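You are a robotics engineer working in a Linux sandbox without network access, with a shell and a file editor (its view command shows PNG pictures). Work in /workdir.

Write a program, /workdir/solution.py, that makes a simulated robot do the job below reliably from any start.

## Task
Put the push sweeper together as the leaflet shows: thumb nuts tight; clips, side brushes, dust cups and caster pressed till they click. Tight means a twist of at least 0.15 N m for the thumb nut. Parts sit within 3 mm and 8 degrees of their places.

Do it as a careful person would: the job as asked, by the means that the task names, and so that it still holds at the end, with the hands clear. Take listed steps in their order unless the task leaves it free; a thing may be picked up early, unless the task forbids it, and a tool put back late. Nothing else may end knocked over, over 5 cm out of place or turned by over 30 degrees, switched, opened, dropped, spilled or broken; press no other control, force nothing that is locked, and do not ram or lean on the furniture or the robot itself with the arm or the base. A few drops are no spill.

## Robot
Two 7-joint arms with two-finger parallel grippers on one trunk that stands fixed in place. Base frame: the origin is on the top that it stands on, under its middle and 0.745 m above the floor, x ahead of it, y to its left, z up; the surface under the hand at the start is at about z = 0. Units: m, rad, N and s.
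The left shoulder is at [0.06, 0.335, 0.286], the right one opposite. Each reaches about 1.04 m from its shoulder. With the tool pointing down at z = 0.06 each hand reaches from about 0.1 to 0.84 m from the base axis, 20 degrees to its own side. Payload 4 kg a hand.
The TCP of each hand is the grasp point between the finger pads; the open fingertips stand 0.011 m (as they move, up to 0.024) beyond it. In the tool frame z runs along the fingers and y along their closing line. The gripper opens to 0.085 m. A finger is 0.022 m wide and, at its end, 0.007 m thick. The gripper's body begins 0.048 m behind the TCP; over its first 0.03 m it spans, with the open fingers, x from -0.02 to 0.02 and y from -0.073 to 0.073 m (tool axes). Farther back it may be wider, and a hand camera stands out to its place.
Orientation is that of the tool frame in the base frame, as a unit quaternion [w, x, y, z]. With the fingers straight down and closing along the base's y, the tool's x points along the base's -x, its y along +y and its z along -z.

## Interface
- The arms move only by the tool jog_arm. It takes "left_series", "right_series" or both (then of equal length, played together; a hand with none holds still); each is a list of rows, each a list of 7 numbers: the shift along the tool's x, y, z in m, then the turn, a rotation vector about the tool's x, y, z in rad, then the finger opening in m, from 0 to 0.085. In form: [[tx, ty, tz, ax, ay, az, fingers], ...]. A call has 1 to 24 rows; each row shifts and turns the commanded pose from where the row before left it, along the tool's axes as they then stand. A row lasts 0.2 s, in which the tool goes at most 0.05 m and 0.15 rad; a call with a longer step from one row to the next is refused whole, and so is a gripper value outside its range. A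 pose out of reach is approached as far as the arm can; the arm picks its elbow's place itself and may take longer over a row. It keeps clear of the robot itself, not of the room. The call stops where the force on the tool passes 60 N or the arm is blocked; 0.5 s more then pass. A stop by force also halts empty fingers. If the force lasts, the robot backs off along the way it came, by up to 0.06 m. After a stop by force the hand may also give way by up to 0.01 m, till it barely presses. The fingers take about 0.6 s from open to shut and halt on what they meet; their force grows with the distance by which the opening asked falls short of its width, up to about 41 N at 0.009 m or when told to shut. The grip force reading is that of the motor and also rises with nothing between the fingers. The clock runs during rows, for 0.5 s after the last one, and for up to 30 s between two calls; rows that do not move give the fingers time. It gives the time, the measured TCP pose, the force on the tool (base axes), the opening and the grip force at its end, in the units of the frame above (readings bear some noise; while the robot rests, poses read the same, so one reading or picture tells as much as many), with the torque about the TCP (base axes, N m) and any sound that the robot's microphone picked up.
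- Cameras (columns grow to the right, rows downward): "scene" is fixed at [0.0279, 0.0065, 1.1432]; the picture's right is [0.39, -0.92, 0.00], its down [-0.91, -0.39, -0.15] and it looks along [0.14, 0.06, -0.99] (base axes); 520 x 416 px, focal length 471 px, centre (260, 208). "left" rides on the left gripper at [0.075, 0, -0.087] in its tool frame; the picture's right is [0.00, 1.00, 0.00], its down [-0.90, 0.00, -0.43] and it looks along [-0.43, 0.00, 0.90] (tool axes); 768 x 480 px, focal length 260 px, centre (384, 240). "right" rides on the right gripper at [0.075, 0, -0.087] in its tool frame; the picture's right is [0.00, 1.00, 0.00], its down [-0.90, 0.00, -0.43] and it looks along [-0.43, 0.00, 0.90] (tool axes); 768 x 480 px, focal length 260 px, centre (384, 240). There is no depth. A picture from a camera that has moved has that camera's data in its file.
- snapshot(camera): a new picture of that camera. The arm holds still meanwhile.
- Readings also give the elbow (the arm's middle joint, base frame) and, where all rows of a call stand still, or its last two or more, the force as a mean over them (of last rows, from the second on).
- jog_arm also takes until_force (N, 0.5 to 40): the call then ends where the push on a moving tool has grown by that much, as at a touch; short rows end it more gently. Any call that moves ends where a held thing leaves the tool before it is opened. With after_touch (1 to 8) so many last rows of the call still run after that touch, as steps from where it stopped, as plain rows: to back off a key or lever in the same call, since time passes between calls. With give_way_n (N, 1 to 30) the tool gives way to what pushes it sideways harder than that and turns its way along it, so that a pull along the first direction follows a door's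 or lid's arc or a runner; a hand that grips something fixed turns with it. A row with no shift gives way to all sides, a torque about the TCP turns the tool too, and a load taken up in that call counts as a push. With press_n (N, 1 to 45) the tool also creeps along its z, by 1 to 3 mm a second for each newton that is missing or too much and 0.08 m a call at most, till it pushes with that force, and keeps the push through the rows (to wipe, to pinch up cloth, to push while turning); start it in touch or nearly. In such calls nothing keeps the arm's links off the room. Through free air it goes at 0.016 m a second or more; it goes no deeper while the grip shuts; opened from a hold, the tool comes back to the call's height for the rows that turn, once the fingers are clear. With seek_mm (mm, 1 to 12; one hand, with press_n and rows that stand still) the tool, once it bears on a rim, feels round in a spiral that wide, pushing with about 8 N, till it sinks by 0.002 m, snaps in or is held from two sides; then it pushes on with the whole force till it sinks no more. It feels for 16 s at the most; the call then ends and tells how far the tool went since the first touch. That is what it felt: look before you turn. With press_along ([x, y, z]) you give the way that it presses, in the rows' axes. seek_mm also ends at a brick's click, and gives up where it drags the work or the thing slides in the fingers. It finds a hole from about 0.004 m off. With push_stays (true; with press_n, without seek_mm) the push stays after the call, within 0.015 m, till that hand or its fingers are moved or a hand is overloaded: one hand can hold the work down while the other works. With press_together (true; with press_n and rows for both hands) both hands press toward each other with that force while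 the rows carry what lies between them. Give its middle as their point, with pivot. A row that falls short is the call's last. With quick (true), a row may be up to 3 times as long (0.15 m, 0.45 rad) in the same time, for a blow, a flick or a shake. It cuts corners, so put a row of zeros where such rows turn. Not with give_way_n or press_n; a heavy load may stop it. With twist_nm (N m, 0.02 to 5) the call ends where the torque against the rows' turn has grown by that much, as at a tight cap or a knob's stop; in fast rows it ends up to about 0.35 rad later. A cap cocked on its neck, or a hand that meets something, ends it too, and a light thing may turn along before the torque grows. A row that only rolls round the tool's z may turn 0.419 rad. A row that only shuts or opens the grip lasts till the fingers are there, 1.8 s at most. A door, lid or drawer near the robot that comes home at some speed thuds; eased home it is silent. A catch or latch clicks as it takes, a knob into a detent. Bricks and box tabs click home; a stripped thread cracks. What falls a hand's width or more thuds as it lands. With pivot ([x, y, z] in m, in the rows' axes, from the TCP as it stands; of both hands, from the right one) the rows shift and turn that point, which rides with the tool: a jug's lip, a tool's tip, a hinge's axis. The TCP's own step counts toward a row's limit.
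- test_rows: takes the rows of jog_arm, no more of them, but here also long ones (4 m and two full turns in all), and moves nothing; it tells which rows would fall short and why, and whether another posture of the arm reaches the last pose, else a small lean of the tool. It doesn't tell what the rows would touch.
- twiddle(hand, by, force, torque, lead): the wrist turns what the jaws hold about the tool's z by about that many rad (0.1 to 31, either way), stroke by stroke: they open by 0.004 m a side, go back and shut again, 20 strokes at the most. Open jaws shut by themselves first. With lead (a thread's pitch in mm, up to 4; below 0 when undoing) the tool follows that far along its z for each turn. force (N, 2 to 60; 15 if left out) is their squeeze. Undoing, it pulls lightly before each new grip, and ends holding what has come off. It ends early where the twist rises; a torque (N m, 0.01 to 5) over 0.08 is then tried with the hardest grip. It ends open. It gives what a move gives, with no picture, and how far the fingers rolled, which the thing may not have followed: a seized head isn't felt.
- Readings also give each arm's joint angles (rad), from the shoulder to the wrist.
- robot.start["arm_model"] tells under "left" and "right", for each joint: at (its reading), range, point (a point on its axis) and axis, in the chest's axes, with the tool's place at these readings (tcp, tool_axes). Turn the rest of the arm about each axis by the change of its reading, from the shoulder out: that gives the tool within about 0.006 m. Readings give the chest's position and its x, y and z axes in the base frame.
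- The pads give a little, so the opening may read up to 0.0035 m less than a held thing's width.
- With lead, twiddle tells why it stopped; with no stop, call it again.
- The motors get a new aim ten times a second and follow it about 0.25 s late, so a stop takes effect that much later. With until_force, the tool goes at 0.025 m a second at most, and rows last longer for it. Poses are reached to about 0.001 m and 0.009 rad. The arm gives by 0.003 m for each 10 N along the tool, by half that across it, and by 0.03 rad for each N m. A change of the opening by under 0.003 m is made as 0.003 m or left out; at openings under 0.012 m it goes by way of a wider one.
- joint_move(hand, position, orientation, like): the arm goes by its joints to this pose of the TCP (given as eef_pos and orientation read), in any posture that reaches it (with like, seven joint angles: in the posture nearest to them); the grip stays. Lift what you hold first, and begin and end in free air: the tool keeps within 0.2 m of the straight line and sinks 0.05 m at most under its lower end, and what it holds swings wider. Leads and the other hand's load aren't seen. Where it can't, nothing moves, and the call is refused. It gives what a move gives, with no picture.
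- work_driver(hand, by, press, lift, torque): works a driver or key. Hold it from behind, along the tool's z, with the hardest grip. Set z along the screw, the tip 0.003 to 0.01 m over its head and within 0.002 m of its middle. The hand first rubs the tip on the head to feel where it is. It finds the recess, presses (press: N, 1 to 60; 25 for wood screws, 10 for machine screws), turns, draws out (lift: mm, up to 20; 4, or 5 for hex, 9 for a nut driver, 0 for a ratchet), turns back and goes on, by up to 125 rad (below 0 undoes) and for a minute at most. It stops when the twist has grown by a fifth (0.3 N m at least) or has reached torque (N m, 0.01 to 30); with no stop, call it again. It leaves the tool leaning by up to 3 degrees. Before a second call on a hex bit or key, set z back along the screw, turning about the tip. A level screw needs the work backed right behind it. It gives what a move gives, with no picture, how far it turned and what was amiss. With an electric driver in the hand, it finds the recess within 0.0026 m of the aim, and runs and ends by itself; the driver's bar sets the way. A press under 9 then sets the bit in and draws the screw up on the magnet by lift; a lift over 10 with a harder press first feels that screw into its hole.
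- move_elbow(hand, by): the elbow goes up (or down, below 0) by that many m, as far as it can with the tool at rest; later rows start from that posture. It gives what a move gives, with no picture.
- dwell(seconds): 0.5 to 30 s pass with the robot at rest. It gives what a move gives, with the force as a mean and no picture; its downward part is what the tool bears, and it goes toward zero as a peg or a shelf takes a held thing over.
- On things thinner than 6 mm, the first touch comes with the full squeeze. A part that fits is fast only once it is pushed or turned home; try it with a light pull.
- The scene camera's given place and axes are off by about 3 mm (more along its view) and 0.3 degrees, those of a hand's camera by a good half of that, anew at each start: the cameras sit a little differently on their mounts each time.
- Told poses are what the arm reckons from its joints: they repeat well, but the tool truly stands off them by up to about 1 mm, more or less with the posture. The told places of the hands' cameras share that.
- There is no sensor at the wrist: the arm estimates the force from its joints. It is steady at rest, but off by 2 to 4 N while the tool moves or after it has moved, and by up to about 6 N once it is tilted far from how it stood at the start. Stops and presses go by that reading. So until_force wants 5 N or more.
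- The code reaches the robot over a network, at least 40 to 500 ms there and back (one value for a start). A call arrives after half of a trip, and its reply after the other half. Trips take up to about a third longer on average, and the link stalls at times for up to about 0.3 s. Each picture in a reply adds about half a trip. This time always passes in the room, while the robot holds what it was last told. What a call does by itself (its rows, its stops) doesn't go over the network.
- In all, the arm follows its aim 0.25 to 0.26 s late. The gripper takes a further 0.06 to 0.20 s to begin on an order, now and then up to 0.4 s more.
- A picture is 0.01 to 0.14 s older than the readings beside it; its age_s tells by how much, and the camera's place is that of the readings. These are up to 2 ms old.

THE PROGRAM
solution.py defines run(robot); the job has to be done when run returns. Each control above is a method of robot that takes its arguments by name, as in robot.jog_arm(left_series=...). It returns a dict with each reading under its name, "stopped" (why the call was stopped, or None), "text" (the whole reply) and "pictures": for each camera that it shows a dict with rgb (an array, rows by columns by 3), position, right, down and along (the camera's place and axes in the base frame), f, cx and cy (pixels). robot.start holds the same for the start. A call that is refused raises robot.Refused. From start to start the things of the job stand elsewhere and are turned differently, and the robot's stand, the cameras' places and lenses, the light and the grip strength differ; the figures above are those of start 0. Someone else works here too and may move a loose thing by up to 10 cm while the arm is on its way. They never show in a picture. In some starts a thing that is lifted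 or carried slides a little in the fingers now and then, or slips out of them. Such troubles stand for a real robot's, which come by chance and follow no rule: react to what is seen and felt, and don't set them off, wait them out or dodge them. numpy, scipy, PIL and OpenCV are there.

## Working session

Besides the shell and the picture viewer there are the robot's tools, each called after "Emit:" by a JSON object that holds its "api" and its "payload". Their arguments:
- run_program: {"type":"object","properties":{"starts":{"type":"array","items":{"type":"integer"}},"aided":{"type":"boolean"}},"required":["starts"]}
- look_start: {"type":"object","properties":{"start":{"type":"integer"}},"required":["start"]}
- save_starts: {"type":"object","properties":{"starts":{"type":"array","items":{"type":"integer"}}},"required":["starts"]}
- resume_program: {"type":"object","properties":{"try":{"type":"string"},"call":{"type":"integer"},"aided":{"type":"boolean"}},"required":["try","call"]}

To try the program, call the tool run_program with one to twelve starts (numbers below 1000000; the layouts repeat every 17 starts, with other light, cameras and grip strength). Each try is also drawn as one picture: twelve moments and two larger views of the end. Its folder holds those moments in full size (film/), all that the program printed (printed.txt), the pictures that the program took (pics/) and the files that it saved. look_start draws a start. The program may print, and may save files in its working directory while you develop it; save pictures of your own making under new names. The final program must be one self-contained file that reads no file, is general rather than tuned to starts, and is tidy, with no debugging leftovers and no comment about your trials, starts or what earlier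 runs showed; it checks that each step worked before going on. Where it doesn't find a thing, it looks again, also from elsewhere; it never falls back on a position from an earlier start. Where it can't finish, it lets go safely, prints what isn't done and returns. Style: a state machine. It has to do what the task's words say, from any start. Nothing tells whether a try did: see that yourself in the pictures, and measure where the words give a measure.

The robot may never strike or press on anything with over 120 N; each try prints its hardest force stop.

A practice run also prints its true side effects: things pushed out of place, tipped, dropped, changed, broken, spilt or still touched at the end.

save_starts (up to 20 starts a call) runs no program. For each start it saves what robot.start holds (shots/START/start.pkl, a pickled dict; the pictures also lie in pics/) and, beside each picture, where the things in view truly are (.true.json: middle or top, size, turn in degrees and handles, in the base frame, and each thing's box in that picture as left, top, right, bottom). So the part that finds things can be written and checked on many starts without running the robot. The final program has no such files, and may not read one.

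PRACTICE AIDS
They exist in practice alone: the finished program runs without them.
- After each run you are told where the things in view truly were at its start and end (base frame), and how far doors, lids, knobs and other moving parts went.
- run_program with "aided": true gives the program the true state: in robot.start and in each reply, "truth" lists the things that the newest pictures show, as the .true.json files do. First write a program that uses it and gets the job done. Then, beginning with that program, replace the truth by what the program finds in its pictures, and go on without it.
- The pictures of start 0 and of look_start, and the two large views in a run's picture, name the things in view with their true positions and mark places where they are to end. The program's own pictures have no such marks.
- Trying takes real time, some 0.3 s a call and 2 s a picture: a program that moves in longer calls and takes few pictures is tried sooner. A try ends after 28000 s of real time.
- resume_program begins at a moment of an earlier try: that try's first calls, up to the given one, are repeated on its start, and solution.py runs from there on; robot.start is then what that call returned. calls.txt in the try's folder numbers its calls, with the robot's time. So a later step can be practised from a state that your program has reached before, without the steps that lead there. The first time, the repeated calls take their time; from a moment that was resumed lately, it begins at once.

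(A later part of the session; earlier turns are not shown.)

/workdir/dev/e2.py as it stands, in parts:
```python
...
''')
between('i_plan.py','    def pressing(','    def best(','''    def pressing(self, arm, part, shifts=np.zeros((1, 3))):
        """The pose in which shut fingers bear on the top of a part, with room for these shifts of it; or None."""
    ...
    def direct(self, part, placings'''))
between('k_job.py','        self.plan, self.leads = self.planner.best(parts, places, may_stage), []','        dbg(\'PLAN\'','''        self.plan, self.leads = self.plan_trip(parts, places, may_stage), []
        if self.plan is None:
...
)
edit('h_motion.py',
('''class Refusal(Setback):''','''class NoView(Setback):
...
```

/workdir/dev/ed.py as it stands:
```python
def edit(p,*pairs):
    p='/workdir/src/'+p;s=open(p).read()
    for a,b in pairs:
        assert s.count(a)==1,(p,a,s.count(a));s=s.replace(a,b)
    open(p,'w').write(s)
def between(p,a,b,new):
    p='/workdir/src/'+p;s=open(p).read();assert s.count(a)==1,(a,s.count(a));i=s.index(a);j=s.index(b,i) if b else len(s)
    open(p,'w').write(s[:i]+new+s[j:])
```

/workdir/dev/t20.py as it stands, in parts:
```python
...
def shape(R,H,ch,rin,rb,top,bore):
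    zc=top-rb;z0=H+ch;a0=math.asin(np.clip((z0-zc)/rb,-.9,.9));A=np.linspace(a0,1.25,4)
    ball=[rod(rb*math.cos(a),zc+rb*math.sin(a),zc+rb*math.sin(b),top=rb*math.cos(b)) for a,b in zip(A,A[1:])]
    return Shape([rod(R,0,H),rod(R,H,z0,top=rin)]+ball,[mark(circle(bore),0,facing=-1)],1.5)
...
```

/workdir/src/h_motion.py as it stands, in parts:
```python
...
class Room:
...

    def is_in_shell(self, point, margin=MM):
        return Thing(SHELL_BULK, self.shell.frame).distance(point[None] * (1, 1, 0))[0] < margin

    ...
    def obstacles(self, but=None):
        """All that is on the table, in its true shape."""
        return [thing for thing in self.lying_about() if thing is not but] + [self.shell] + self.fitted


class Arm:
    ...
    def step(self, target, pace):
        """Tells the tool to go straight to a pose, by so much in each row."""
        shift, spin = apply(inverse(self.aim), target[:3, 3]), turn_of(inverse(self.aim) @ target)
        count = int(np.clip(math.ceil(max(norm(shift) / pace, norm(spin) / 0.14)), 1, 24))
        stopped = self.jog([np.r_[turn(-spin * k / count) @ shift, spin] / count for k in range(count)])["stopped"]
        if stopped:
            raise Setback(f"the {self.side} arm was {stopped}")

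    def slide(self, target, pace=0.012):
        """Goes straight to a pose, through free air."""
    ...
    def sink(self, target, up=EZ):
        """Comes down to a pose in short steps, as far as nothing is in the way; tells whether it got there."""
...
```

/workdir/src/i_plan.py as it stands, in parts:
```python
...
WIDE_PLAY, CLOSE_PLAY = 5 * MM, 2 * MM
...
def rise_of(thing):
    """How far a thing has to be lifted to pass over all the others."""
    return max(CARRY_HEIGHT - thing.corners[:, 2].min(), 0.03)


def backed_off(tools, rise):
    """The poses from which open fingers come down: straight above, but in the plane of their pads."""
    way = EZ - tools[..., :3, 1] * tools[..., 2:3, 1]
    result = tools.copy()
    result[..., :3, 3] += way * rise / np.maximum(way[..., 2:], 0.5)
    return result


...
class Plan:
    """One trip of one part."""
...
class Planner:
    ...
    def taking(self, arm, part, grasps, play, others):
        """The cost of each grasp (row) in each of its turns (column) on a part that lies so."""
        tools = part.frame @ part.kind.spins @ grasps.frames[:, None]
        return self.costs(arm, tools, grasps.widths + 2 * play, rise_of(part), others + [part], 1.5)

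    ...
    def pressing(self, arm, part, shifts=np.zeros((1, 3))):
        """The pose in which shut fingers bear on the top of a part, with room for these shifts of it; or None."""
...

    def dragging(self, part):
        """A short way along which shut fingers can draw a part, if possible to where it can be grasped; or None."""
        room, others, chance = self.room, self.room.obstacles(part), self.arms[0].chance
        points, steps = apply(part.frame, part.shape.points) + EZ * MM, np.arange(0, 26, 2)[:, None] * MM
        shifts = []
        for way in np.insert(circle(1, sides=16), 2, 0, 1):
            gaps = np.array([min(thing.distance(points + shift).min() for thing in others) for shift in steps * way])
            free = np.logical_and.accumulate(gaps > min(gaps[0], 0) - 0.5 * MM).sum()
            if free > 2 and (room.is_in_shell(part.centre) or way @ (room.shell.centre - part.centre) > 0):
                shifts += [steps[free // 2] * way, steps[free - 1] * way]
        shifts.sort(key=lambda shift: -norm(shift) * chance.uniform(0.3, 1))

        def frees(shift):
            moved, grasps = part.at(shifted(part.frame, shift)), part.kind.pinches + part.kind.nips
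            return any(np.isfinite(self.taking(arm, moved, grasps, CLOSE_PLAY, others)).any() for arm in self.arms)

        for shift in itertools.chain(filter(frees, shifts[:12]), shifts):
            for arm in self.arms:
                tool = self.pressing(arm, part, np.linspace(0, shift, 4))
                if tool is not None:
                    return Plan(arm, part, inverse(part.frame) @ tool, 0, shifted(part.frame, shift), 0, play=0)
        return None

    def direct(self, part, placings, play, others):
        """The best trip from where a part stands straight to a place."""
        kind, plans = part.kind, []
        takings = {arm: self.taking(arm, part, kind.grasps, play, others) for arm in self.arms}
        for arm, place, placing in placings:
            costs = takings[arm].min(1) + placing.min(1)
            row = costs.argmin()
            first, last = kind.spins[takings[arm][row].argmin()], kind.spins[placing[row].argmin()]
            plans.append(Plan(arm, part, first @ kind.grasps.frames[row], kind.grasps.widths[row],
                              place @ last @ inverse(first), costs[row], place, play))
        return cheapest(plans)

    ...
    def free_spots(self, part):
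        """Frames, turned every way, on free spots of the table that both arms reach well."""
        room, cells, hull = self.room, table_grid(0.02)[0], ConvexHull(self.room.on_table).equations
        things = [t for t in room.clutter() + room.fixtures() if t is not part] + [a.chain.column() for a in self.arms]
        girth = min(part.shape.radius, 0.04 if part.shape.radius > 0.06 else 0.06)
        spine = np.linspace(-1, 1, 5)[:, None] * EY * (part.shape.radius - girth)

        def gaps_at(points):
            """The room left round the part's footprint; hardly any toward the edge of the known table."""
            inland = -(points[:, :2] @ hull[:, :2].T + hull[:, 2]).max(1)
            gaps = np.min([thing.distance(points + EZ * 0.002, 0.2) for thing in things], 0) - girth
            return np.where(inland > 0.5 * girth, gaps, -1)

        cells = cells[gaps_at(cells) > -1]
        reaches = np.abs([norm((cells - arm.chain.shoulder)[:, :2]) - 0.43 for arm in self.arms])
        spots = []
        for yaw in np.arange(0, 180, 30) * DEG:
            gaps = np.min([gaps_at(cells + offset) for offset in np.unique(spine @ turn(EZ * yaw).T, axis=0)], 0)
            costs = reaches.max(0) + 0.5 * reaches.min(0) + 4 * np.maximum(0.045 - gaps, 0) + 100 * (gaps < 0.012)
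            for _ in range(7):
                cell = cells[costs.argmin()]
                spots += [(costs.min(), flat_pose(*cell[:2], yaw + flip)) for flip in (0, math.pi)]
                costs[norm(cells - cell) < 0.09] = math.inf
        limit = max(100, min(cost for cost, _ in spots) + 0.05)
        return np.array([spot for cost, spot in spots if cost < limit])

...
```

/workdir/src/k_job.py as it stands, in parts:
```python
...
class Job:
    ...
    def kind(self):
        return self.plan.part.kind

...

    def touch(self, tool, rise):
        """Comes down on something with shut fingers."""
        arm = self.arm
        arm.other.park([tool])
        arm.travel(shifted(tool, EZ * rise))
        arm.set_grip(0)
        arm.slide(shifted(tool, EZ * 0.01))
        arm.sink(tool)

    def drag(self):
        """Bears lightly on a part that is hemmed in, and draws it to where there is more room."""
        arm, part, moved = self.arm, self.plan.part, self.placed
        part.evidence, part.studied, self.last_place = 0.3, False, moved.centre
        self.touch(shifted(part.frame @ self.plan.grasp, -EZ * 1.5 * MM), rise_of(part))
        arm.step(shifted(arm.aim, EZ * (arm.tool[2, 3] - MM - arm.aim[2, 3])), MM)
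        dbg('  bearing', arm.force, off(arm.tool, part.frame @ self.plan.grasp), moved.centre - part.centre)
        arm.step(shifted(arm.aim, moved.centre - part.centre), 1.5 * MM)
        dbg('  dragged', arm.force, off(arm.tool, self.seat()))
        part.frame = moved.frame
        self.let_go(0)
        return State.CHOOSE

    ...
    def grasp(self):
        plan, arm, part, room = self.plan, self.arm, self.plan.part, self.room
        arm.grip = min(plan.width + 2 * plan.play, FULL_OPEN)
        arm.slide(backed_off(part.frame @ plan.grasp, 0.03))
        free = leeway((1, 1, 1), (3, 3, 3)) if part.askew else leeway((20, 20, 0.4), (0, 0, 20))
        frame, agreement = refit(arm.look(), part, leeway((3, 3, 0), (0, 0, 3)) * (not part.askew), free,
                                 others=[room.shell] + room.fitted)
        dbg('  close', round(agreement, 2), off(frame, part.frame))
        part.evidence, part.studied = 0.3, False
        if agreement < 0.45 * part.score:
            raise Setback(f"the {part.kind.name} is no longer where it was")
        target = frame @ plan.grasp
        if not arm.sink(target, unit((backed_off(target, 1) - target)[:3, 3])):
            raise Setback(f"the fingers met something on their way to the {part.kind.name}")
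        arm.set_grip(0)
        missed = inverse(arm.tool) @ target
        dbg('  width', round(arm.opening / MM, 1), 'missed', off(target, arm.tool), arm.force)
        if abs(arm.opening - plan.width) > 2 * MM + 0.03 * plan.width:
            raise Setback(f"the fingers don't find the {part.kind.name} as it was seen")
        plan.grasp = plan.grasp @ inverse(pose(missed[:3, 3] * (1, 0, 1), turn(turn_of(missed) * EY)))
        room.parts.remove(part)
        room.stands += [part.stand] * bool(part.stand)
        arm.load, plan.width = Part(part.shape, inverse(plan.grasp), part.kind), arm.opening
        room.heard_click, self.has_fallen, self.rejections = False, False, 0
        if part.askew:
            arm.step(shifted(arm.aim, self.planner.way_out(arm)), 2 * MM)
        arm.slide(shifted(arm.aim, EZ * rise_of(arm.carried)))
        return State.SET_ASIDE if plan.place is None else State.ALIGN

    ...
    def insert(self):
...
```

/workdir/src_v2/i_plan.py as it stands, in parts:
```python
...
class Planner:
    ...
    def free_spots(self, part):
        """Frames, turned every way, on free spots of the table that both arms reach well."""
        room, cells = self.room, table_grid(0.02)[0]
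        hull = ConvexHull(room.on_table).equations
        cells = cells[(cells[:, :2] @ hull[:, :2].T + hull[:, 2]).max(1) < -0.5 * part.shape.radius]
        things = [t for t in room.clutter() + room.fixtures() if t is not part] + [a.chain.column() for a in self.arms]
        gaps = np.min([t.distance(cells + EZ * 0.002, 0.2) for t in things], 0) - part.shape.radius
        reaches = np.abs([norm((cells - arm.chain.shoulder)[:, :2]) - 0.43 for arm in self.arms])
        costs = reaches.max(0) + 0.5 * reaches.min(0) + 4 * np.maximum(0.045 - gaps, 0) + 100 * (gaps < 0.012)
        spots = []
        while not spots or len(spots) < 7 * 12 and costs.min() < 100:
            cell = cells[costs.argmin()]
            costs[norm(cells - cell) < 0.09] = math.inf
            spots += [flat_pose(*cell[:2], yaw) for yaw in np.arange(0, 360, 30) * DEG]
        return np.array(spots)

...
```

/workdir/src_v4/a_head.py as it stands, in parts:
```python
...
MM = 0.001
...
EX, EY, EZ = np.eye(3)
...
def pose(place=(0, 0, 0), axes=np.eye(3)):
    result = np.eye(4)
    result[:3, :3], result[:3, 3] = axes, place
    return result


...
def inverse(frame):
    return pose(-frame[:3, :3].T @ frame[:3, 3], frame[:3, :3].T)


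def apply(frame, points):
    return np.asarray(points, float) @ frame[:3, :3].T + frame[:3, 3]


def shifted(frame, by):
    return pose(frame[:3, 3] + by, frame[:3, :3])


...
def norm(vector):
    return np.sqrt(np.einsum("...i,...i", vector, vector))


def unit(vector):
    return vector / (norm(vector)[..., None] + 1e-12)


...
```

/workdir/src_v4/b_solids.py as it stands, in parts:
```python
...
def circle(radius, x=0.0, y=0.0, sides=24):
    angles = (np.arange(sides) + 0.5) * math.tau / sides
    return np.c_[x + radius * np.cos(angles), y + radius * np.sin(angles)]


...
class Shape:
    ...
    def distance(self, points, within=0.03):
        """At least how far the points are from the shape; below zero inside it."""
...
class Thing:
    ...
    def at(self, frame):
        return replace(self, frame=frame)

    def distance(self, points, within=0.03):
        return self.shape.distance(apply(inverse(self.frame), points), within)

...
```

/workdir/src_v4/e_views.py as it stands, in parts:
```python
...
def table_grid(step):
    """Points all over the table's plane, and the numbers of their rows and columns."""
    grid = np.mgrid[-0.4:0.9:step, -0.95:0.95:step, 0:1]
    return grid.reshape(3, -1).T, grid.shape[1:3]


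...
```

```bash
cd /workdir; grep -v "CHOOSE [0-9]\|SEARCH [0-9]\|RECOVER" runs/033_start113380/log.txt | awk '{n=substr($1,2,length($1)-2)+0} n<=200' | cut -c1-170 | grep -v "notice\|missed [a-z]" | head -60; echo ......;  grep -n "!!" runs/033_start113380/log.txt | cut -c1-150
```

```text
[110]   located small gear 0.68 [0.261 0.186 0.015] up [ 0.22  -0.876 -0.429] askew
[110] PLAN small gear left 10.33 staged [0.261 0.186 0.015] w 8.0 lean 39 29
[110] APPROACH 344.3
[114]   seen 0 True [0. 0. 0.] [0. 0. 0.]
[114] GRASP 377.9
[116]   close 0.83 [ 0.06 -0.11  0.75] [-0.6  0.1 -0.6]
[125]     blocked 2.6 [1.5 1.2 7.8] to go 2.6
[126] !! GRASP: the fingers met something on their way to the small gear
[136]   located small gear 0.69 [0.26  0.187 0.015] up [ 0.235  0.873 -0.427] askew
[136] PLAN small gear left 12.09 staged [0.26  0.187 0.015] w 8.0 lean 38 29
[136] APPROACH 424.2
[138]   seen 0 True [0. 0. 0.] [0. 0. 0.]
[138] GRASP 452.6
[140]   close 0.8 [-0.25  0.18  0.11] [ 0.2 -0.4 -0.3]
[149]     blocked 2.2 [1.1 1.7 5.9] to go 2.3
[150] !! GRASP: the fingers met something on their way to the small gear
[160]   located small gear 0.72 [0.261 0.186 0.015] up [ 0.23  -0.872 -0.432] askew
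[160] PLAN small gear left 13.93 staged [0.261 0.186 0.015] w 8.0 lean 39 29
[160] APPROACH 502.0
[162]   seen 0 True [0. 0. 0.] [0. 0. 0.]
[162] GRASP 527.9
[164]   close 0.78 [0.3  0.01 0.4 ] [ 0.3  0.  -0.4]
[173]     blocked 2.0 [0.9 3.3 7.3] to go 2.1
[174] !! GRASP: the fingers met something on their way to the small gear
[185]   located small gear 0.71 [0.26  0.186 0.015] up [ 0.642  0.633 -0.433] askew
[185] PLAN small gear left 15.74 staged [0.26  0.186 0.015] w 8.0 lean 39 29
[185] APPROACH 569.1
[187]   seen 0 True [0. 0. 0.] [0. 0. 0.]
[187] GRASP 592.0
[189]   close 0.78 [-0.22  0.25  0.17] [ 0.6  0.3 -1. ]
[198]     blocked 2.6 [-1.   3.   7.6] to go 2.7
[199] !! GRASP: the fingers met something on their way to the small gear
 [0.128 0.034 0.958 0.072]
 [0.134 0.042 0.958 0.068]
 [0.14  0.052 0.958 0.066]
 [0.146 0.049 0.958 0.066]
 [0.151 0.044 0.958 0.064]
 [0.156 0.04  0.958 0.065]
 [0.16  0.043 0.958 0.068]
 [0.142 0.048 0.958 0.076]]
......
12:[126] !! GRASP: the fingers met something on their way to the small gear
26:[150] !! GRASP: the fingers met something on their way to the small gear
40:[174] !! GRASP: the fingers met something on their way to the small gear
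54:[199] !! GRASP: the fingers met something on their way to the small gear
68:[223] !! GRASP: the fingers met something on their way to the small gear
240:[519] !! GRASP: the fingers met something on their way to the small gear
589:[1111] !! the clip doesn't click
627:[1159] !! the clip doesn't click
663:[1214] !! ALIGN: the cover has slipped out
817:[1376] !! ALIGN: the cover has slipped out
1066:[1853] !! not done: cover (1), thumb nut (2), side brush (2), caster (1), dust cup (2)
```

View /workdir/runs/033_start113380/film.png

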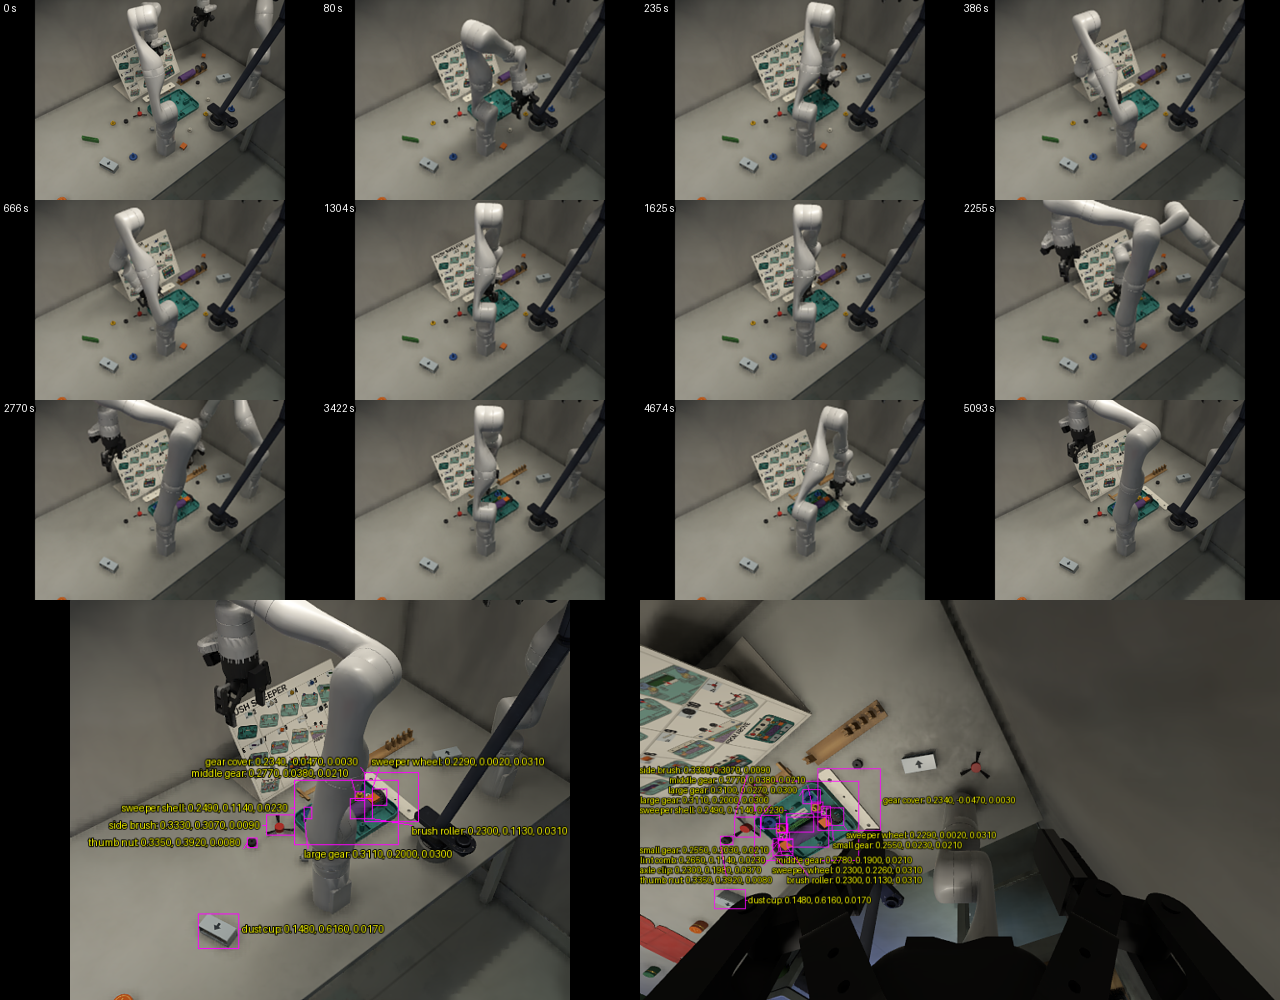

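```bash
cd /workdir; L(){ grep -v "CHOOSE [0-9]\|SEARCH [0-9]\|RECOVER\|APPROACH [0-9]\|GRASP [0-9]\|^ \[\|notice\|missed [a-z]" runs/033_start113380/log.txt | awk -v a=$1 -v b=$2 '{n=substr($1,2,length($1)-2)+0} n>=a && n<=b' | cut -c1-150; }; L 224 640 | grep "PLAN\|!!\|located\|bearing\|dragged\|width\|RECORD\|blocked\|REFUSED"; echo; L 1075 1200 | head -70
```

```text
[233]   located small gear 0.7 [0.26  0.187 0.014] up [-0.631  0.637 -0.443] askew
[233] PLAN small gear left 0 staged [0.26  0.187 0.014] w 0.0 lean 0 0
[240]   bearing [1.1 0.1 1.4] [0.13 0.49 1.15] [ 0.1 -0.2 -0. ] [ 0.002 -0.008  0.   ]
[241]   dragged [ 0.5 -0.5  5.6] [-0.47  0.38  0.25] [ 0.1 -0.2 -0. ]
[249]   located small gear 0.68 [0.261 0.187 0.015] up [ 0.878  0.225 -0.422] askew
[249] PLAN small gear left 19.02 staged [0.261 0.187 0.015] w 8.0 lean 29 29
[251] PLAN small gear left 0 staged [0.261 0.187 0.015] w 0.0 lean 0 0
[258]   bearing [-0.7  0.2  0.9] [ 0.   -0.34  1.14] [ 0.  -0.1 -0.1] [-0.006 -0.008  0.   ]
[259]   dragged [-0.2 -0.6  5.9] [-1.16 -0.52  0.14] [ 0.1 -0.3 -0.1]
[268]   located small gear 0.69 [0.26  0.188 0.015] up [-0.231  0.865 -0.445] askew
[268] PLAN small gear left 0 staged [0.26  0.188 0.015] w 0.0 lean 0 0
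[275]   bearing [ 0.8 -0.4  1.7] [0.11 0.04 1.16] [0.2 0.3 0.2] [-0.007 -0.01   0.   ]
[276]   dragged [ 0.1 -0.9  5.3] [ 1.04  0.95 -0.04] [0.  0.3 0.2]
[284]   located small gear 0.68 [0.256 0.189 0.015] up [-0.447 -0.782 -0.435] askew
[284] PLAN small gear left 0 staged [0.256 0.189 0.015] w 0.0 lean 10 10
[291]   bearing [ 0.3  0.2 -1.3] [ 0.09 -0.39  2.78] [ 0.  -0.1 -0. ] [ 0.007 -0.01   0.   ]
[292]   dragged [ 0.3 -0.6 -2.5] [ 0.21 -0.17  2.45] [ 0.  -0.1 -0. ]
[300]   located small gear 0.7 [0.256 0.189 0.015] up [-0.452 -0.779 -0.435] askew
[300] PLAN small gear left 0 staged [0.256 0.189 0.015] w 0.0 lean 10 10
[307]   bearing [-0.5 -0.7 -1.5] [ 0.07 -0.21  2.22] [-0.2  0.   0.2] [ 0.007 -0.01   0.   ]
[308]   dragged [ 0.6 -0.2 -1.6] [ 0.16 -0.39  2.  ] [-0.2  0.1  0.2]
[316]   located small gear 0.63 [0.257 0.189 0.015] up [ 0.007 -0.887 -0.463] askew
[316] PLAN small gear left 19.46 staged [0.257 0.189 0.015] w 8.0 lean 40 29
[318] PLAN small gear left 0 staged [0.257 0.189 0.015] w 0.0 lean 10 10
[325]   bearing [ 0.2  0.1 -0.8] [-0.42 -0.15  2.56] [0.1 0.1 0.1] [ 0.007 -0.01   0.   ]
[326]   dragged [-1.4  0.7 -2.1] [-0.54  0.24  1.93] [0.1 0.1 0.1]
[334]   located small gear 0.68 [0.256 0.189 0.015] up [-0.762  0.442 -0.473] askew
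[334] PLAN small gear left 0 staged [0.256 0.189 0.015] w 0.0 lean 10 10
[341]   bearing [-0.3  0.2 -1.4] [0.22 0.06 2.11] [-0.1  0.1  0.1] [ 0.002 -0.01   0.   ]
[342]   dragged [-1.1 -0.6 -2.3] [-0.62  0.07  2.76] [-0.1  0.1  0.1]
[350]   located small gear 0.73 [0.256 0.188 0.015] up [ 0.785 -0.443 -0.434] askew
[350] PLAN small gear left 0 staged [0.256 0.188 0.015] w 0.0 lean 10 10
[357]   bearing [ 0.5 -1.1 -0.3] [ 0.57 -0.19  2.33] [ 0.1 -0.1 -0.2] [ 0.007 -0.01   0.   ]
[358]   dragged [-0.4 -1.1 -0.9] [0.38 0.05 2.06] [ 0.1 -0.1 -0.2]
[366]   located small gear 0.71 [0.256 0.189 0.015] up [ 0.781 -0.444 -0.439] askew
[366] PLAN small gear left 0 staged [0.256 0.189 0.015] w 0.0 lean 10 10
[373]   bearing [ 0.5 -0.3 -0.8] [ 0.05 -0.31  2.11] [0.1 0.  0.1] [ 0.002 -0.01   0.   ]
[374]   dragged [ 0.4 -1.1 -1.5] [-0.   -0.29  1.8 ] [0.1 0.  0.1]
[383]   located small gear 0.72 [0.256 0.188 0.015] up [ 0.778 -0.449 -0.438] askew
[383] PLAN small gear left 0 staged [0.256 0.188 0.015] w 0.0 lean 10 10
[390]   bearing [-0.1 -0.8 -1.5] [ 0.09 -0.17  2.28] [0.2 0.  0.1] [-0.002 -0.01   0.   ]
[391]   dragged [-1.   0.8 -1.7] [0.05 0.29 2.19] [0.2 0.  0.1]
[399]   located small gear 0.71 [0.257 0.189 0.015] up [ 0.449 -0.782 -0.433] askew
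[399] PLAN small gear left 19.35 staged [0.257 0.189 0.015] w 8.0 lean 39 29
[401] PLAN small gear left 19.37 staged [0.257 0.189 0.015] w 8.0 lean 39 29
[403] PLAN small gear left 20.05 staged [0.257 0.189 0.015] w 8.0 lean 51 29
[405] PLAN small gear left 19.37 staged [0.257 0.189 0.015] w 8.0 lean 39 29
[407] PLAN small gear left 0 staged [0.257 0.189 0.015] w 0.0 lean 10 10
[414]   bearing [ 0.1 -1.6 -1.9] [-0.09  0.06  2.75] [ 0.1 -0.1  0.2] [ 0.01  -0.002  0.   ]
[415]   dragged [-0.6 -1.3 -0.5] [-0.21  0.2   2.32] [ 0.1 -0.1  0.2]
[424]   located small gear 0.68 [0.256 0.189 0.015] up [ 0.898 -0.01  -0.44 ] askew
[424] PLAN small gear left 0 staged [0.256 0.189 0.015] w 0.0 lean 10 10
[431]   bearing [-0.3 -0.1  0.3] [-0.09 -0.    2.49] [-0.1  0.1 -0. ] [ 0.008 -0.006  0.   ]
[432]   dragged [-0.2 -1.  -1.1] [0.34 0.73 2.42] [-0.1  0.1 -0. ]
[440]   located small gear 0.66 [0.256 0.189 0.014] up [ 0.78  -0.449 -0.436] askew
[440] PLAN small gear left 0 staged [0.256 0.189 0.014] w 0.0 lean 10 10
[447]   bearing [-0.7 -1.2 -0.4] [-0.31  0.06  2.07] [-0. -0. -0.] [ 0.007 -0.01   0.   ]
[448]   dragged [-0.9 -0.8 -0.6] [-0.19 -0.4   1.99] [-0. -0. -0.]
[457]   located small gear 0.58 [0.256 0.189 0.013] up [-0.875 -0.001 -0.485] 
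[457] PLAN small gear left 0 staged [0.256 0.189 0.013] w 0.0 lean 10 10
[464]   bearing [-0.7 -2.7  1.9] [-0.37  0.06  1.32] [-0.   0.1  0.2] [ 0.007 -0.01   0.   ]
[465]   dragged [-1.  -0.5 -1.6] [-0.54 -0.31  1.59] [-0.   0.1  0.2]
[473]   located small gear 0.71 [0.26  0.189 0.015] up [ 0.88   0.115 -0.461] askew
[473] PLAN small gear left 0 staged [0.26  0.189 0.015] w 0.0 lean 10 10
[480]   bearing [ 0.  -1.9 -0.7] [0.56 0.19 2.57] [0.3 0.1 0. ] [-0.004 -0.007  0.   ]
[481]   dragged [ 0.8 -1.8 -1. ] [ 0.44 -0.04  1.27] [0.3 0.1 0. ]
[489]   located small gear 0.69 [0.26  0.189 0.014] up [ 0.106 -0.881 -0.461] askew
[489] PLAN small gear left 0 staged [0.26  0.189 0.014] w 0.0 lean 10 10
[496]   bearing [ 0.7 -1.6  0.1] [-1.   -0.03  2.54] [-0.   0.2  0.1] [ 0.007 -0.01   0.   ]
[497]   dragged [-0.7 -0.3  4.4] [-1.1  -0.1   1.81] [ 0.   0.1 -0. ]
[505]   located small gear 0.73 [0.261 0.189 0.015] up [-0.76   0.471 -0.447] askew
[505] PLAN small gear left 19.24 staged [0.261 0.189 0.015] w 8.0 lean 31 29
[518]     blocked 4.1 [ 3.1  3.9 10.5] to go 4.2
[519] !! GRASP: the fingers met something on their way to the small gear
[529]   located small gear 0.66 [0.256 0.185 0.015] up [-0.876 -0.233 -0.422] askew
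[529] PLAN small gear left 0 staged [0.256 0.185 0.015] w 0.0 lean 10 10
[536]   bearing [-0.9 -1.  -0.7] [0.8  0.07 1.93] [ 0.1 -0.1  0.1] [-0.008 -0.012  0.   ]
[537]   dragged [-0.1 -1.1 -0.7] [ 0.61 -0.01  1.66] [ 0.1 -0.1  0.1]
[545]   located small gear 0.65 [0.256 0.185 0.015] up [ 0.862 -0.243 -0.446] askew
[545] PLAN small gear left 0 staged [0.256 0.185 0.015] w 0.0 lean 10 10
[552]   bearing [-1.8 -1.  -0.3] [1.06 0.15 2.35] [-0.   0.  -0.1] [-0.001 -0.006  0.   ]
[553]   dragged [-1.4  0.   1.2] [0.89 0.37 1.57] [-0.   0.1 -0. ]
[561]   located small gear 0.7 [0.256 0.184 0.015] up [-0.873  0.23  -0.43 ] askew
[561] PLAN small gear left 21.04 staged [0.256 0.184 0.015] w 8.0 lean 38 29
[563] PLAN small gear left 21.64 staged [0.256 0.184 0.015] w 8.0 lean 50 29
[577]   width 7.9 missed [-0.81 -0.22  0.02] [ 0.2 -0.1 -0.1] [ 0. -1. -1.]
[599]   located small gear 0.63 [ 0.188 -0.088  0.011] up [-0.856  0.188 -0.482] 
[599] PLAN small gear left 6.19 staged [ 0.188 -0.088  0.011] w 25.6 lean 29 60
[612]   width 26.4 missed [0.52 0.45 0.04] [ 0.  -0.   0.1] [ 0.7 -1.1 -1.5]
[613] REFUSED left [ 0.88   0.567 -0.033  2.011 -0.819  0.691 -0.899] [ 0.807  1.079  0.     1.327 -0.676  1.603  2.636] [ 0.194 -0.09   0.097] other 
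[632]   located small gear 0.71 [ 0.176 -0.091  0.011] up [-0.     0.001  1.   ] 
[632] PLAN small gear right 1.04 [0.006 0.09  0.011] [ 0.176 -0.091  0.011] w 14.0 lean 0 0

[1082]   width 26.9 missed [0.62 0.18 0.49] [0.1 0.1 0. ] [-0.1 -0.3  0.9]
[1083] ALIGN 2773.2
[1087]   load 0.9 0.89 [-0.1 -0.  -0.5] 0.9 26.9 
[1087]   seat [-1.93  2.22  0.33] [-0.2 -0.1  0.2]
[1089]   load 0.53 0.53 [-0.  -0.1 -0.6] 0.5 26.9 
[1089]   seat [-0.13  0.09 -0.33] [-0.  0.  0.]
[1089] INSERT 2784.4
[1092]   insert 0 gap 1.1 [-0.1  0.7] [ 1.3 -0.7  3. ]
[1093]   push 18 gap -0.2 [ 0.5 -2.6 18.5] False
[1094]   push 30 gap -0.2 [-0.6 -6.7 28.8] False
[1094] RELEASE 2793.4
[1098] CHECK 2799.1
[1099]   placed clip 1 [0.65 0.6 ] [ 0.15 -0.02  1.75] [-0.2  0.5 -0.1]
[1099]   colour 70 0.96
[1099] PRESS 2799.1
[1106]   press 25 [ 1.23  0.16 -0.1 ] [-0.1  0.2  0.2] [-2.3 -6.  24.4] False
[1107]   press 35 [ 1.63  0.36 -0.1 ] [-0.2  0.4  0.2] [-2.6 -8.4 34.2] False
[1108]   press 45 [ 2.43  0.56 -0.  ] [-0.2  0.4  0.2] [ -3.7 -12.2  44.2] False
[1111] !! the clip doesn't click
[1117]   located clip 0.44 [0.231 0.201 0.04 ] up [ 0.547 -0.082  0.833] askew
[1125]   located clip 0.44 [0.23  0.198 0.037] up [-0.03   0.459  0.888] askew
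[1141]   located clip 0.62 [0.23  0.199 0.038] up [0.076 0.06  0.995] askew
[1141] PLAN clip right 2.03 [-0.019  0.086  0.029] [0.23  0.199 0.038] w 26.6 lean 14 10
[1145] RELEASE 2986.3
[1146] CHECK 2987.8
[1147]   placed clip 1 [0.67 0.68] [0.03 0.19 0.27] [-0.5  0.1  0.8]
[1147]   colour 81 0.99
[1147] PRESS 2987.8
[1154]   press 25 [1.89 0.53 0.22] [-0.1  0.1 -0. ] [-1.3 -6.  25.3] False
[1155]   press 35 [2.29 0.63 0.22] [-0.2  0.2 -0. ] [-1.6 -8.6 35. ] False
[1156]   press 45 [2.89 0.83 0.22] [-0.3  0.2 -0. ] [ -2.6 -11.7  44.8] False
[1159] !! the clip doesn't click
[1167]   located clip 0.73 [0.23  0.202 0.038] up [0.05  0.085 0.995] askew
[1167] PLAN clip left 2.73 [-0.019  0.086  0.029] [0.23  0.202 0.038] w 26.6 lean 15 10
[1171]   seen 0 True [0. 0. 0.] [0. 0. 0.]
[1173]   close 0.74 [-0.92  0.15  0.31] [-1.3  1.3 -0.2]
[1182]   width 27.1 missed [-0.   -0.18  0.57] [-0.   0.3 -0.1] [-0.9 -1.6  1.5]
[1184] ALIGN 3065.1
[1186]   load 0.48 0.64 [-1.8 -0.1 -0. ] 5.6 27.1 
[1186]   seat [-0.07 -0.96  0.01] [ 0.1 -0.   0.3]
[1188]   load 0.57 0.7 [ 0.  -0.1 -1.6] 3.2 27.1 
[1188]   seat [ 0.08  0.19 -0.13] [ 0.  -0.1  0. ]
[1188] INSERT 3068.2
[1192]     blocked 1.7 [-0.6 -0.8  6.6] to go 1.7
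[1193]   insert 0 gap 2.4 [ 0.2 -0.3] [-0.8 -1.5  1.5]
[1194]     heard: snap
[1194]   push 18 gap 0.1 [-3.5  0.7 17.2] True
[1194] RELEASE 3076.3
[1198] CHECK 3081.9
[1199]   placed clip 1 [0.76 0.76] [-0.06 -0.18 -1.1 ] [-0.2 -0.5 -0.1]
[1199]   colour 79 0.95
[1199] RECORD 3081.9
[1199] PLAN cover left 0.69 [0.061 0.    0.035] [0.402 0.1   0.013] w 46.0 lean 0 0
```

```bash
cd /workdir; L(){ grep -v "CHOOSE [0-9]\|SEARCH [0-9]\|RECOVER\|APPROACH [0-9]\|GRASP [0-9]\|^ \[\|notice\|missed [a-z]" runs/033_start113380/log.txt | awk -v a=$1 -v b=$2 '{n=substr($1,2,length($1)-2)+0} n>=a && n<=b' | cut -c1-150; }; L 1190 1900 | grep "PLAN\|!!\|located\|bearing\|dragged\|width\|RECORD\|blocked\|REFUSED\|seen" | head -70
```

```text
[1192]     blocked 1.7 [-0.6 -0.8  6.6] to go 1.7
[1199] RECORD 3081.9
[1199] PLAN cover left 0.69 [0.061 0.    0.035] [0.402 0.1   0.013] w 46.0 lean 0 0
[1201]   seen 0.94 True [ 0.99 -0.9  -0.  ] [ 0.  0. -0.]
[1212]   width 46.1 missed [-0.29 -0.18  0.16] [-0.  -0.2 -0. ] [ 0.  -0.3  0. ]
[1214] !! ALIGN: the cover has slipped out
[1226]   located cover 0.32 [0.373 0.097 0.017] up [-0.655  0.001 -0.755] askew
[1240]   located cover 0.32 [0.371 0.133 0.018] up [ 0.915  0.003 -0.403] askew
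[1273]   located cover 0.28 [0.387 0.075 0.014] up [-0.169 -0.028  0.985] askew
[1291]   located cover 0.33 [ 0.364 -0.026  0.024] up [ 0.8   -0.045  0.598] askew
[1323]   located cover 0.8 [0.358 0.105 0.023] up [ 1.    -0.003  0.004] askew
[1323] PLAN cover right 4.22 staged [0.358 0.105 0.023] w 6.0 lean 15 25
[1325]   seen 0 True [0. 0. 0.] [0. 0. 0.]
[1336]   width 6.0 missed [-0.39  0.24  0.29] [ 0.   0.1 -0. ] [1.3 0.8 2.7]
[1359]   located cover 0.91 [ 0.153 -0.136  0.003] up [ 0.002 -0.002  1.   ] 
[1359] PLAN cover left 0.5 [0.061 0.    0.035] [ 0.153 -0.136  0.003] w 46.0 lean 0 0
[1363]   seen 0.92 True [0. 0. 0.] [0. 0. 0.]
[1374]   width 46.1 missed [-0.26  0.33  0.34] [ 0.   0.2 -0. ] [-0.6 -1.8 -0.6]
[1376] !! ALIGN: the cover has slipped out
[1386]   located cover 0.89 [ 0.25  -0.057  0.003] up [ 0.005 -0.002  1.   ] 
[1386] PLAN cover left 0 staged [ 0.25  -0.057  0.003] w 0.0 lean 10 10
[1393]   bearing [-0.7 -1.1  1.3] [-0.18 -0.12  0.41] [-0.1 -0.   0.1] [-0.012  0.002  0.   ]
[1394]   dragged [-0.2 -0.3 -0.2] [-1.    0.01  0.26] [-0.   0.1  0.1]
[1402]   located cover 0.88 [ 0.247 -0.057  0.003] up [ 0.014 -0.005  1.   ] 
[1402] PLAN cover left 0 staged [ 0.247 -0.057  0.003] w 0.0 lean 0 0
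[1409]   bearing [ 0.2 -0.4  2.1] [0.71 0.07 1.42] [ 0.   0.  -0.1] [-0.024  0.005  0.   ]
[1410]   dragged [ 1.4 -1.5  2.8] [ 0.25 -0.75  1.42] [ 0.   0.  -0.1]
[1418]   located cover 0.9 [ 0.223 -0.052  0.003] up [ 0.001 -0.001  1.   ] 
[1418] PLAN cover left 0 staged [ 0.223 -0.052  0.003] w 0.0 lean 0 0
[1425]   bearing [-1.6 -0.1  4.1] [-0.26 -0.31  0.34] [ 0.2 -0.2  0.2] [-0.018  0.004  0.   ]
[1426]   dragged [ 1.  -2.   3.4] [ 0.19 -0.07  0.24] [ 0.1 -0.1  0.2]
[1434]   located cover 0.89 [ 0.212 -0.05   0.003] up [ 0.    -0.002  1.   ] 
[1434] PLAN cover left 3.56 staged [ 0.212 -0.05   0.003] w 46.0 lean 10 10
[1437]   seen 0.95 True [0. 0. 0.] [0. 0. 0.]
[1437] PLAN cover left 0 staged [ 0.212 -0.05   0.003] w 0.0 lean 0 0
[1444]   bearing [ 0.1 -0.7  3.1] [0.14 0.25 0.28] [-0.1  0.3  0.3] [ 0.024 -0.005  0.   ]
[1445]   dragged [-2.  -0.2  4.6] [-0.89 -0.06  0.28] [0.  0.1 0.3]
[1453]   located cover 0.91 [ 0.222 -0.052  0.003] up [-0.    -0.003  1.   ] 
[1453] PLAN cover left 0 staged [ 0.222 -0.052  0.003] w 0.0 lean 0 0
[1460]   bearing [-1.4 -1.   1.3] [ 0.13 -0.4   0.78] [-0.1 -0.1 -0. ] [-0.024  0.005  0.   ]
[1461]   dragged [ 1.  -0.5  2. ] [-0.08 -1.11  0.68] [-0.  -0.2 -0. ]
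[1469]   located cover 0.91 [ 0.199 -0.048  0.003] up [ 0.004 -0.006  1.   ] 
[1469] PLAN cover left 0 staged [ 0.199 -0.048  0.003] w 0.0 lean 0 0
[1476]   bearing [-0.3  0.5  2.9] [-0.07  0.11  0.6 ] [ 0.2  0.1 -0. ] [ 0.024 -0.005  0.   ]
[1477]   dragged [-0.7 -0.1  3.4] [-0.29  0.17  0.6 ] [ 0.2  0.1 -0. ]
[1485]   located cover 0.91 [ 0.222 -0.053  0.003] up [ 0.001 -0.     1.   ] 
[1485] PLAN cover left 0 staged [ 0.222 -0.053  0.003] w 0.0 lean 0 0
[1492]   bearing [-0.2 -0.9  3.5] [-0.18 -0.29  0.49] [-0.2 -0.2 -0.1] [-0.024  0.005  0.   ]
[1493]   dragged [ 1.  -0.6  3.8] [0.16 0.24 0.59] [-0.2 -0.2 -0.1]
[1501]   located cover 0.94 [ 0.209 -0.051  0.003] up [ 0.007 -0.002  1.   ] 
[1501] PLAN cover left 0 staged [ 0.209 -0.051  0.003] w 0.0 lean 0 0
[1508]   bearing [-0.9  0.1  4.3] [ 0.04 -0.05  0.69] [ 0.1 -0.1 -0. ] [ 0.024 -0.005  0.   ]
[1509]   dragged [-1.4 -2.7  3.3] [ 0.09 -0.93  0.59] [-0.  -0.2 -0. ]
[1517]   located cover 0.92 [ 0.226 -0.055  0.003] up [ 0.003 -0.003  1.   ] 
[1517] PLAN cover left 0 staged [ 0.226 -0.055  0.003] w 0.0 lean 0 0
[1524]   bearing [0.2 0.3 3.2] [-0.76  0.07  0.36] [-0.1  0.1 -0.2] [-0.024  0.005  0.   ]
[1525]   dragged [ 1.7 -1.3  2.7] [-0.54  0.11  0.36] [-0.2  0.1 -0.3]
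[1533]   located cover 0.93 [ 0.202 -0.05   0.003] up [ 0.004 -0.001  1.   ] 
[1533] PLAN cover left 0 staged [ 0.202 -0.05   0.003] w 0.0 lean 0 0
[1540]   bearing [ 0.  -1.4  3.8] [0.05 0.1  0.36] [-0.1  0.   0.1] [ 0.024 -0.005  0.   ]
[1541]   dragged [-1.5 -0.8  2.8] [0.69 0.52 0.16] [-0.1  0.1  0.1]
[1549]   located cover 0.88 [ 0.217 -0.051  0.003] up [ 0.003 -0.001  1.   ] 
[1549] PLAN cover left 0 staged [ 0.217 -0.051  0.003] w 0.0 lean 0 0
[1556]   bearing [-1.7 -1.2  3.2] [ 0.26 -0.12  0.58] [0.3 0.1 0. ] [ 0.012 -0.002  0.   ]
[1557]   dragged [-1.   1.   4.1] [ 0.13 -0.21  0.38] [ 0.2 -0.1  0. ]
[1565]   located cover 0.95 [ 0.223 -0.052  0.003] up [ 0.005 -0.003  1.   ] 
[1565] PLAN cover left 0 staged [ 0.223 -0.052  0.003] w 0.0 lean 0 0
[1572]   bearing [-0.8 -0.9  2.5] [-0.47 -0.13  0.65] [-0.1  0.1 -0.2] [-0.024  0.005  0.   ]
[1573]   dragged [-1.  -1.6  3. ] [0.48 0.04 0.75] [-0.1  0.1 -0.1]
[1581]   located cover 0.91 [ 0.199 -0.048  0.003] up [ 0.    -0.002  1.   ] 
```

```bash
cd /workdir/dev; python - <<'E'
from ed import *
between('i_plan.py','    def dragging(','    def direct(','''    def dragging(self, part):
        """A short way along which shut fingers can draw a part, if possible to where it can be grasped; or None."""
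        others, points = self.room.obstacles(part), apply(part.frame, part.shape.points) + EZ * MM
        choices = []
        for way in np.insert(circle(1, sides=16), 2, 0, 1):
            shifts = np.arange(0, 26, 2)[:, None] * MM * way
            gaps = np.array([np.min([thing.distance(points + shift) for thing in others], 0) for shift in shifts])
            inland = self.room.inland(part.centre + shifts)
            is_free = (gaps.min(1) > min(gaps[0].min(), 0) - 0.5 * MM) & (inland > min(inland[0], 0.03) - MM)
            free = np.logical_and.accumulate(is_free).sum()
            for k in (free // 2, free - 1) * int(free > 2):
                roominess = np.minimum(gaps[k], 0.02).mean() + norm(shifts[k]) * self.arms[0].chance.uniform(0, 0.1)
                choices.append((roominess, shifts[k]))
        shifts = [shift for _, shift in sorted(choices, key=lambda choice: -choice[0])]

        def frees(shift):
            moved, grasps = part.at(shifted(part.frame, shift)), part.kind.pinches + part.kind.nips
            return any(np.isfinite(self.taking(arm, moved, grasps, CLOSE_PLAY, others)).any() for arm in self.arms)

        for shift in itertools.chain(filter(frees, shifts[:12]), shifts):
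            for arm in self.arms:
                tool = self.pressing(arm, part, np.linspace(0, shift, 4))
                if tool is not None:
                    return Plan(arm, part, inverse(part.frame) @ tool, 0, shifted(part.frame, shift), 0, play=0)
        return None

''')
edit('i_plan.py',
('''        room, cells, hull = self.room, table_grid(0.02)[0], ConvexHull(self.room.on_table).equations
''','''        room, cells = self.room, table_grid(0.02)[0]
'''),
('''            inland = -(points[:, :2] @ hull[:, :2].T + hull[:, 2]).max(1)
''',''),
('''np.where(inland > 0.5 * girth, gaps, -1)''','''np.where(room.inland(points) > 0.5 * girth, gaps, -1)'''))
edit('h_motion.py',
('''    def is_in_shell(self''','''    def inland(self, points):
        """How far the points lie inside what is known to be table."""
        hull = ConvexHull(self.on_table).equations
        return -(points[:, :2] @ hull[:, :2].T + hull[:, 2]).max(1)

    def is_in_shell(self'''))
edit('k_job.py',
('''    def touch(self, tool, rise):
        """Comes down on something with shut fingers."""''','''    def touch(self, tool, rise):
        """Comes down with shut fingers till they meet something, as they should at this pose."""'''),
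('''        arm.slide(shifted(tool, EZ * 0.01))
        arm.sink(tool)

    def drag''','''        arm.slide(shifted(tool, EZ * 0.01))
        arm.sink(shifted(tool, -EZ * 5 * MM))

    def drag'''),
('''        self.touch(shifted(part.frame @ self.plan.grasp, -EZ * 1.5 * MM), rise_of(part))
        arm.step(shifted(arm.aim, EZ * (arm.tool[2, 3] - MM - arm.aim[2, 3])), MM)
''','''        self.touch(part.frame @ self.plan.grasp, rise_of(part))
        arm.step(shifted(arm.aim, -EZ * MM), MM)
'''),
('''        if not arm.sink(target, unit((backed_off(target, 1) - target)[:3, 3])):
            raise''','''        arm.sink(target, unit((backed_off(target, 1) - target)[:3, 3]))
        if norm((arm.tool - target)[:3, 3]) > 3 * MM:
            raise'''))
E
cd ..; python dev/build.py log.py 033_start113380:1386; ls runs/033_start113380; head -3 runs/033_start113380/calls.txt; sed -n '1280,1290p' runs/033_start113380/calls.txt; wc -l runs/033_start113380/calls.txt
```

```text
calls.txt
film
film.png
log.pkl
log.txt
pics
printed.txt
solution.py
1 0.1 s snapshot
2 0.5 s snapshot
3 3.5 s jog_arm
1280 3386.7 s snapshot
1281 3396.4 s joint_move
1282 3401.1 s joint_move
1283 3401.3 s snapshot
1284 3407.5 s joint_move
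1285 3407.6 s snapshot
1286 3421.8 s joint_move
1287 3421.9 s snapshot
1288 3425.8 s joint_move
1289 3425.9 s snapshot
1290 3434.6 s joint_move
1853 runs/033_start113380/calls.txt
```

Emit:
{"api": "resume_program", "payload": {"try": "033_start113380", "call": 1386}}

```text
start 113380: the program ran to its end; ended at 5106 s after 759 calls; force stops 0; side effects: none; picture: runs/034_start113380/film.png
truly, at the start (base frame, m): sweeper shell middle [0.25, 0.113, 0.023], turned -91.0 degrees; small gear middle [0.063, 0.151, 0.01], turned 68.0 degrees; middle gear middle [0.371, 0.456, 0.01], turned -64.0 degrees; large gear middle [0.119, 0.492, 0.019], turned 19.0 degrees; sweeper wheel middle [0.395, -0.231, 0.033], turned -88.0 degrees; small gear middle [0.166, -0.095, 0.01], turned 4.0 degrees; middle gear middle [0.094, -0.003, 0.01], turned 85.0 degrees; large gear middle [0.026, -0.148, 0.019], turned -26.0 degrees; sweeper wheel middle [0.395, -0.283, 0.033], turned -88.0 degrees; brush roller middle [0.392, -0.124, 0.033], turned -88.0 degrees; lint comb middle [0.345, 0.612, 0.019], turned 40.0 degrees; gear cover middle [0.4, 0.1, 0.013], turned -90.0 degrees; axle clip middle [0.006, 0.251, 0.008], turned -75.0 degrees; dust cup middle [0.148, 0.616, 0.017], turned 22.0 degrees; thumb nut middle [0.335, 0.392, 0.008], turned -107.0 degrees; side brush middle [0.333, 0.307, 0.009], turned 1.0 degrees
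truly, at the end (base frame, m): sweeper shell middle [0.254, 0.118, 0.023], turned -89.0 degrees; small gear middle [0.286, 0.233, 0.014], turned 52.0 degrees; middle gear middle [0.285, 0.011, 0.015], turned -24.0 degrees; large gear middle [0.314, 0.206, 0.03], turned 19.0 degrees; sweeper wheel middle [0.236, 0.006, 0.031], turned -89.0 degrees; small gear middle [0.261, 0.028, 0.021], turned -115.0 degrees; middle gear middle [0.281, 0.195, 0.021], turned 33.0 degrees; sweeper wheel middle [0.234, 0.231, 0.031], turned -91.0 degrees; brush roller middle [0.235, 0.119, 0.031], turned 91.0 degrees; lint comb middle [0.27, 0.119, 0.023], turned 90.0 degrees; gear cover middle [0.315, 0.119, 0.034], turned -90.0 degrees; axle clip middle [0.235, 0.203, 0.038], turned 91.0 degrees; dust cup middle [0.184, 0.182, 0.021], turned -90.0 degrees; thumb nut middle [0.315, 0.146, 0.045], turned 165.0 degrees; side brush middle [0.32, 0.212, 0.047], turned -45.0 degrees; axle clip middle [0.236, 0.034, 0.038], turned -90.0 degrees
3 msgs: SEARCH: the shell doesn't show where it should be | the thumb nut doesn't sit in its place | the sweeper is put together cpu 156
```

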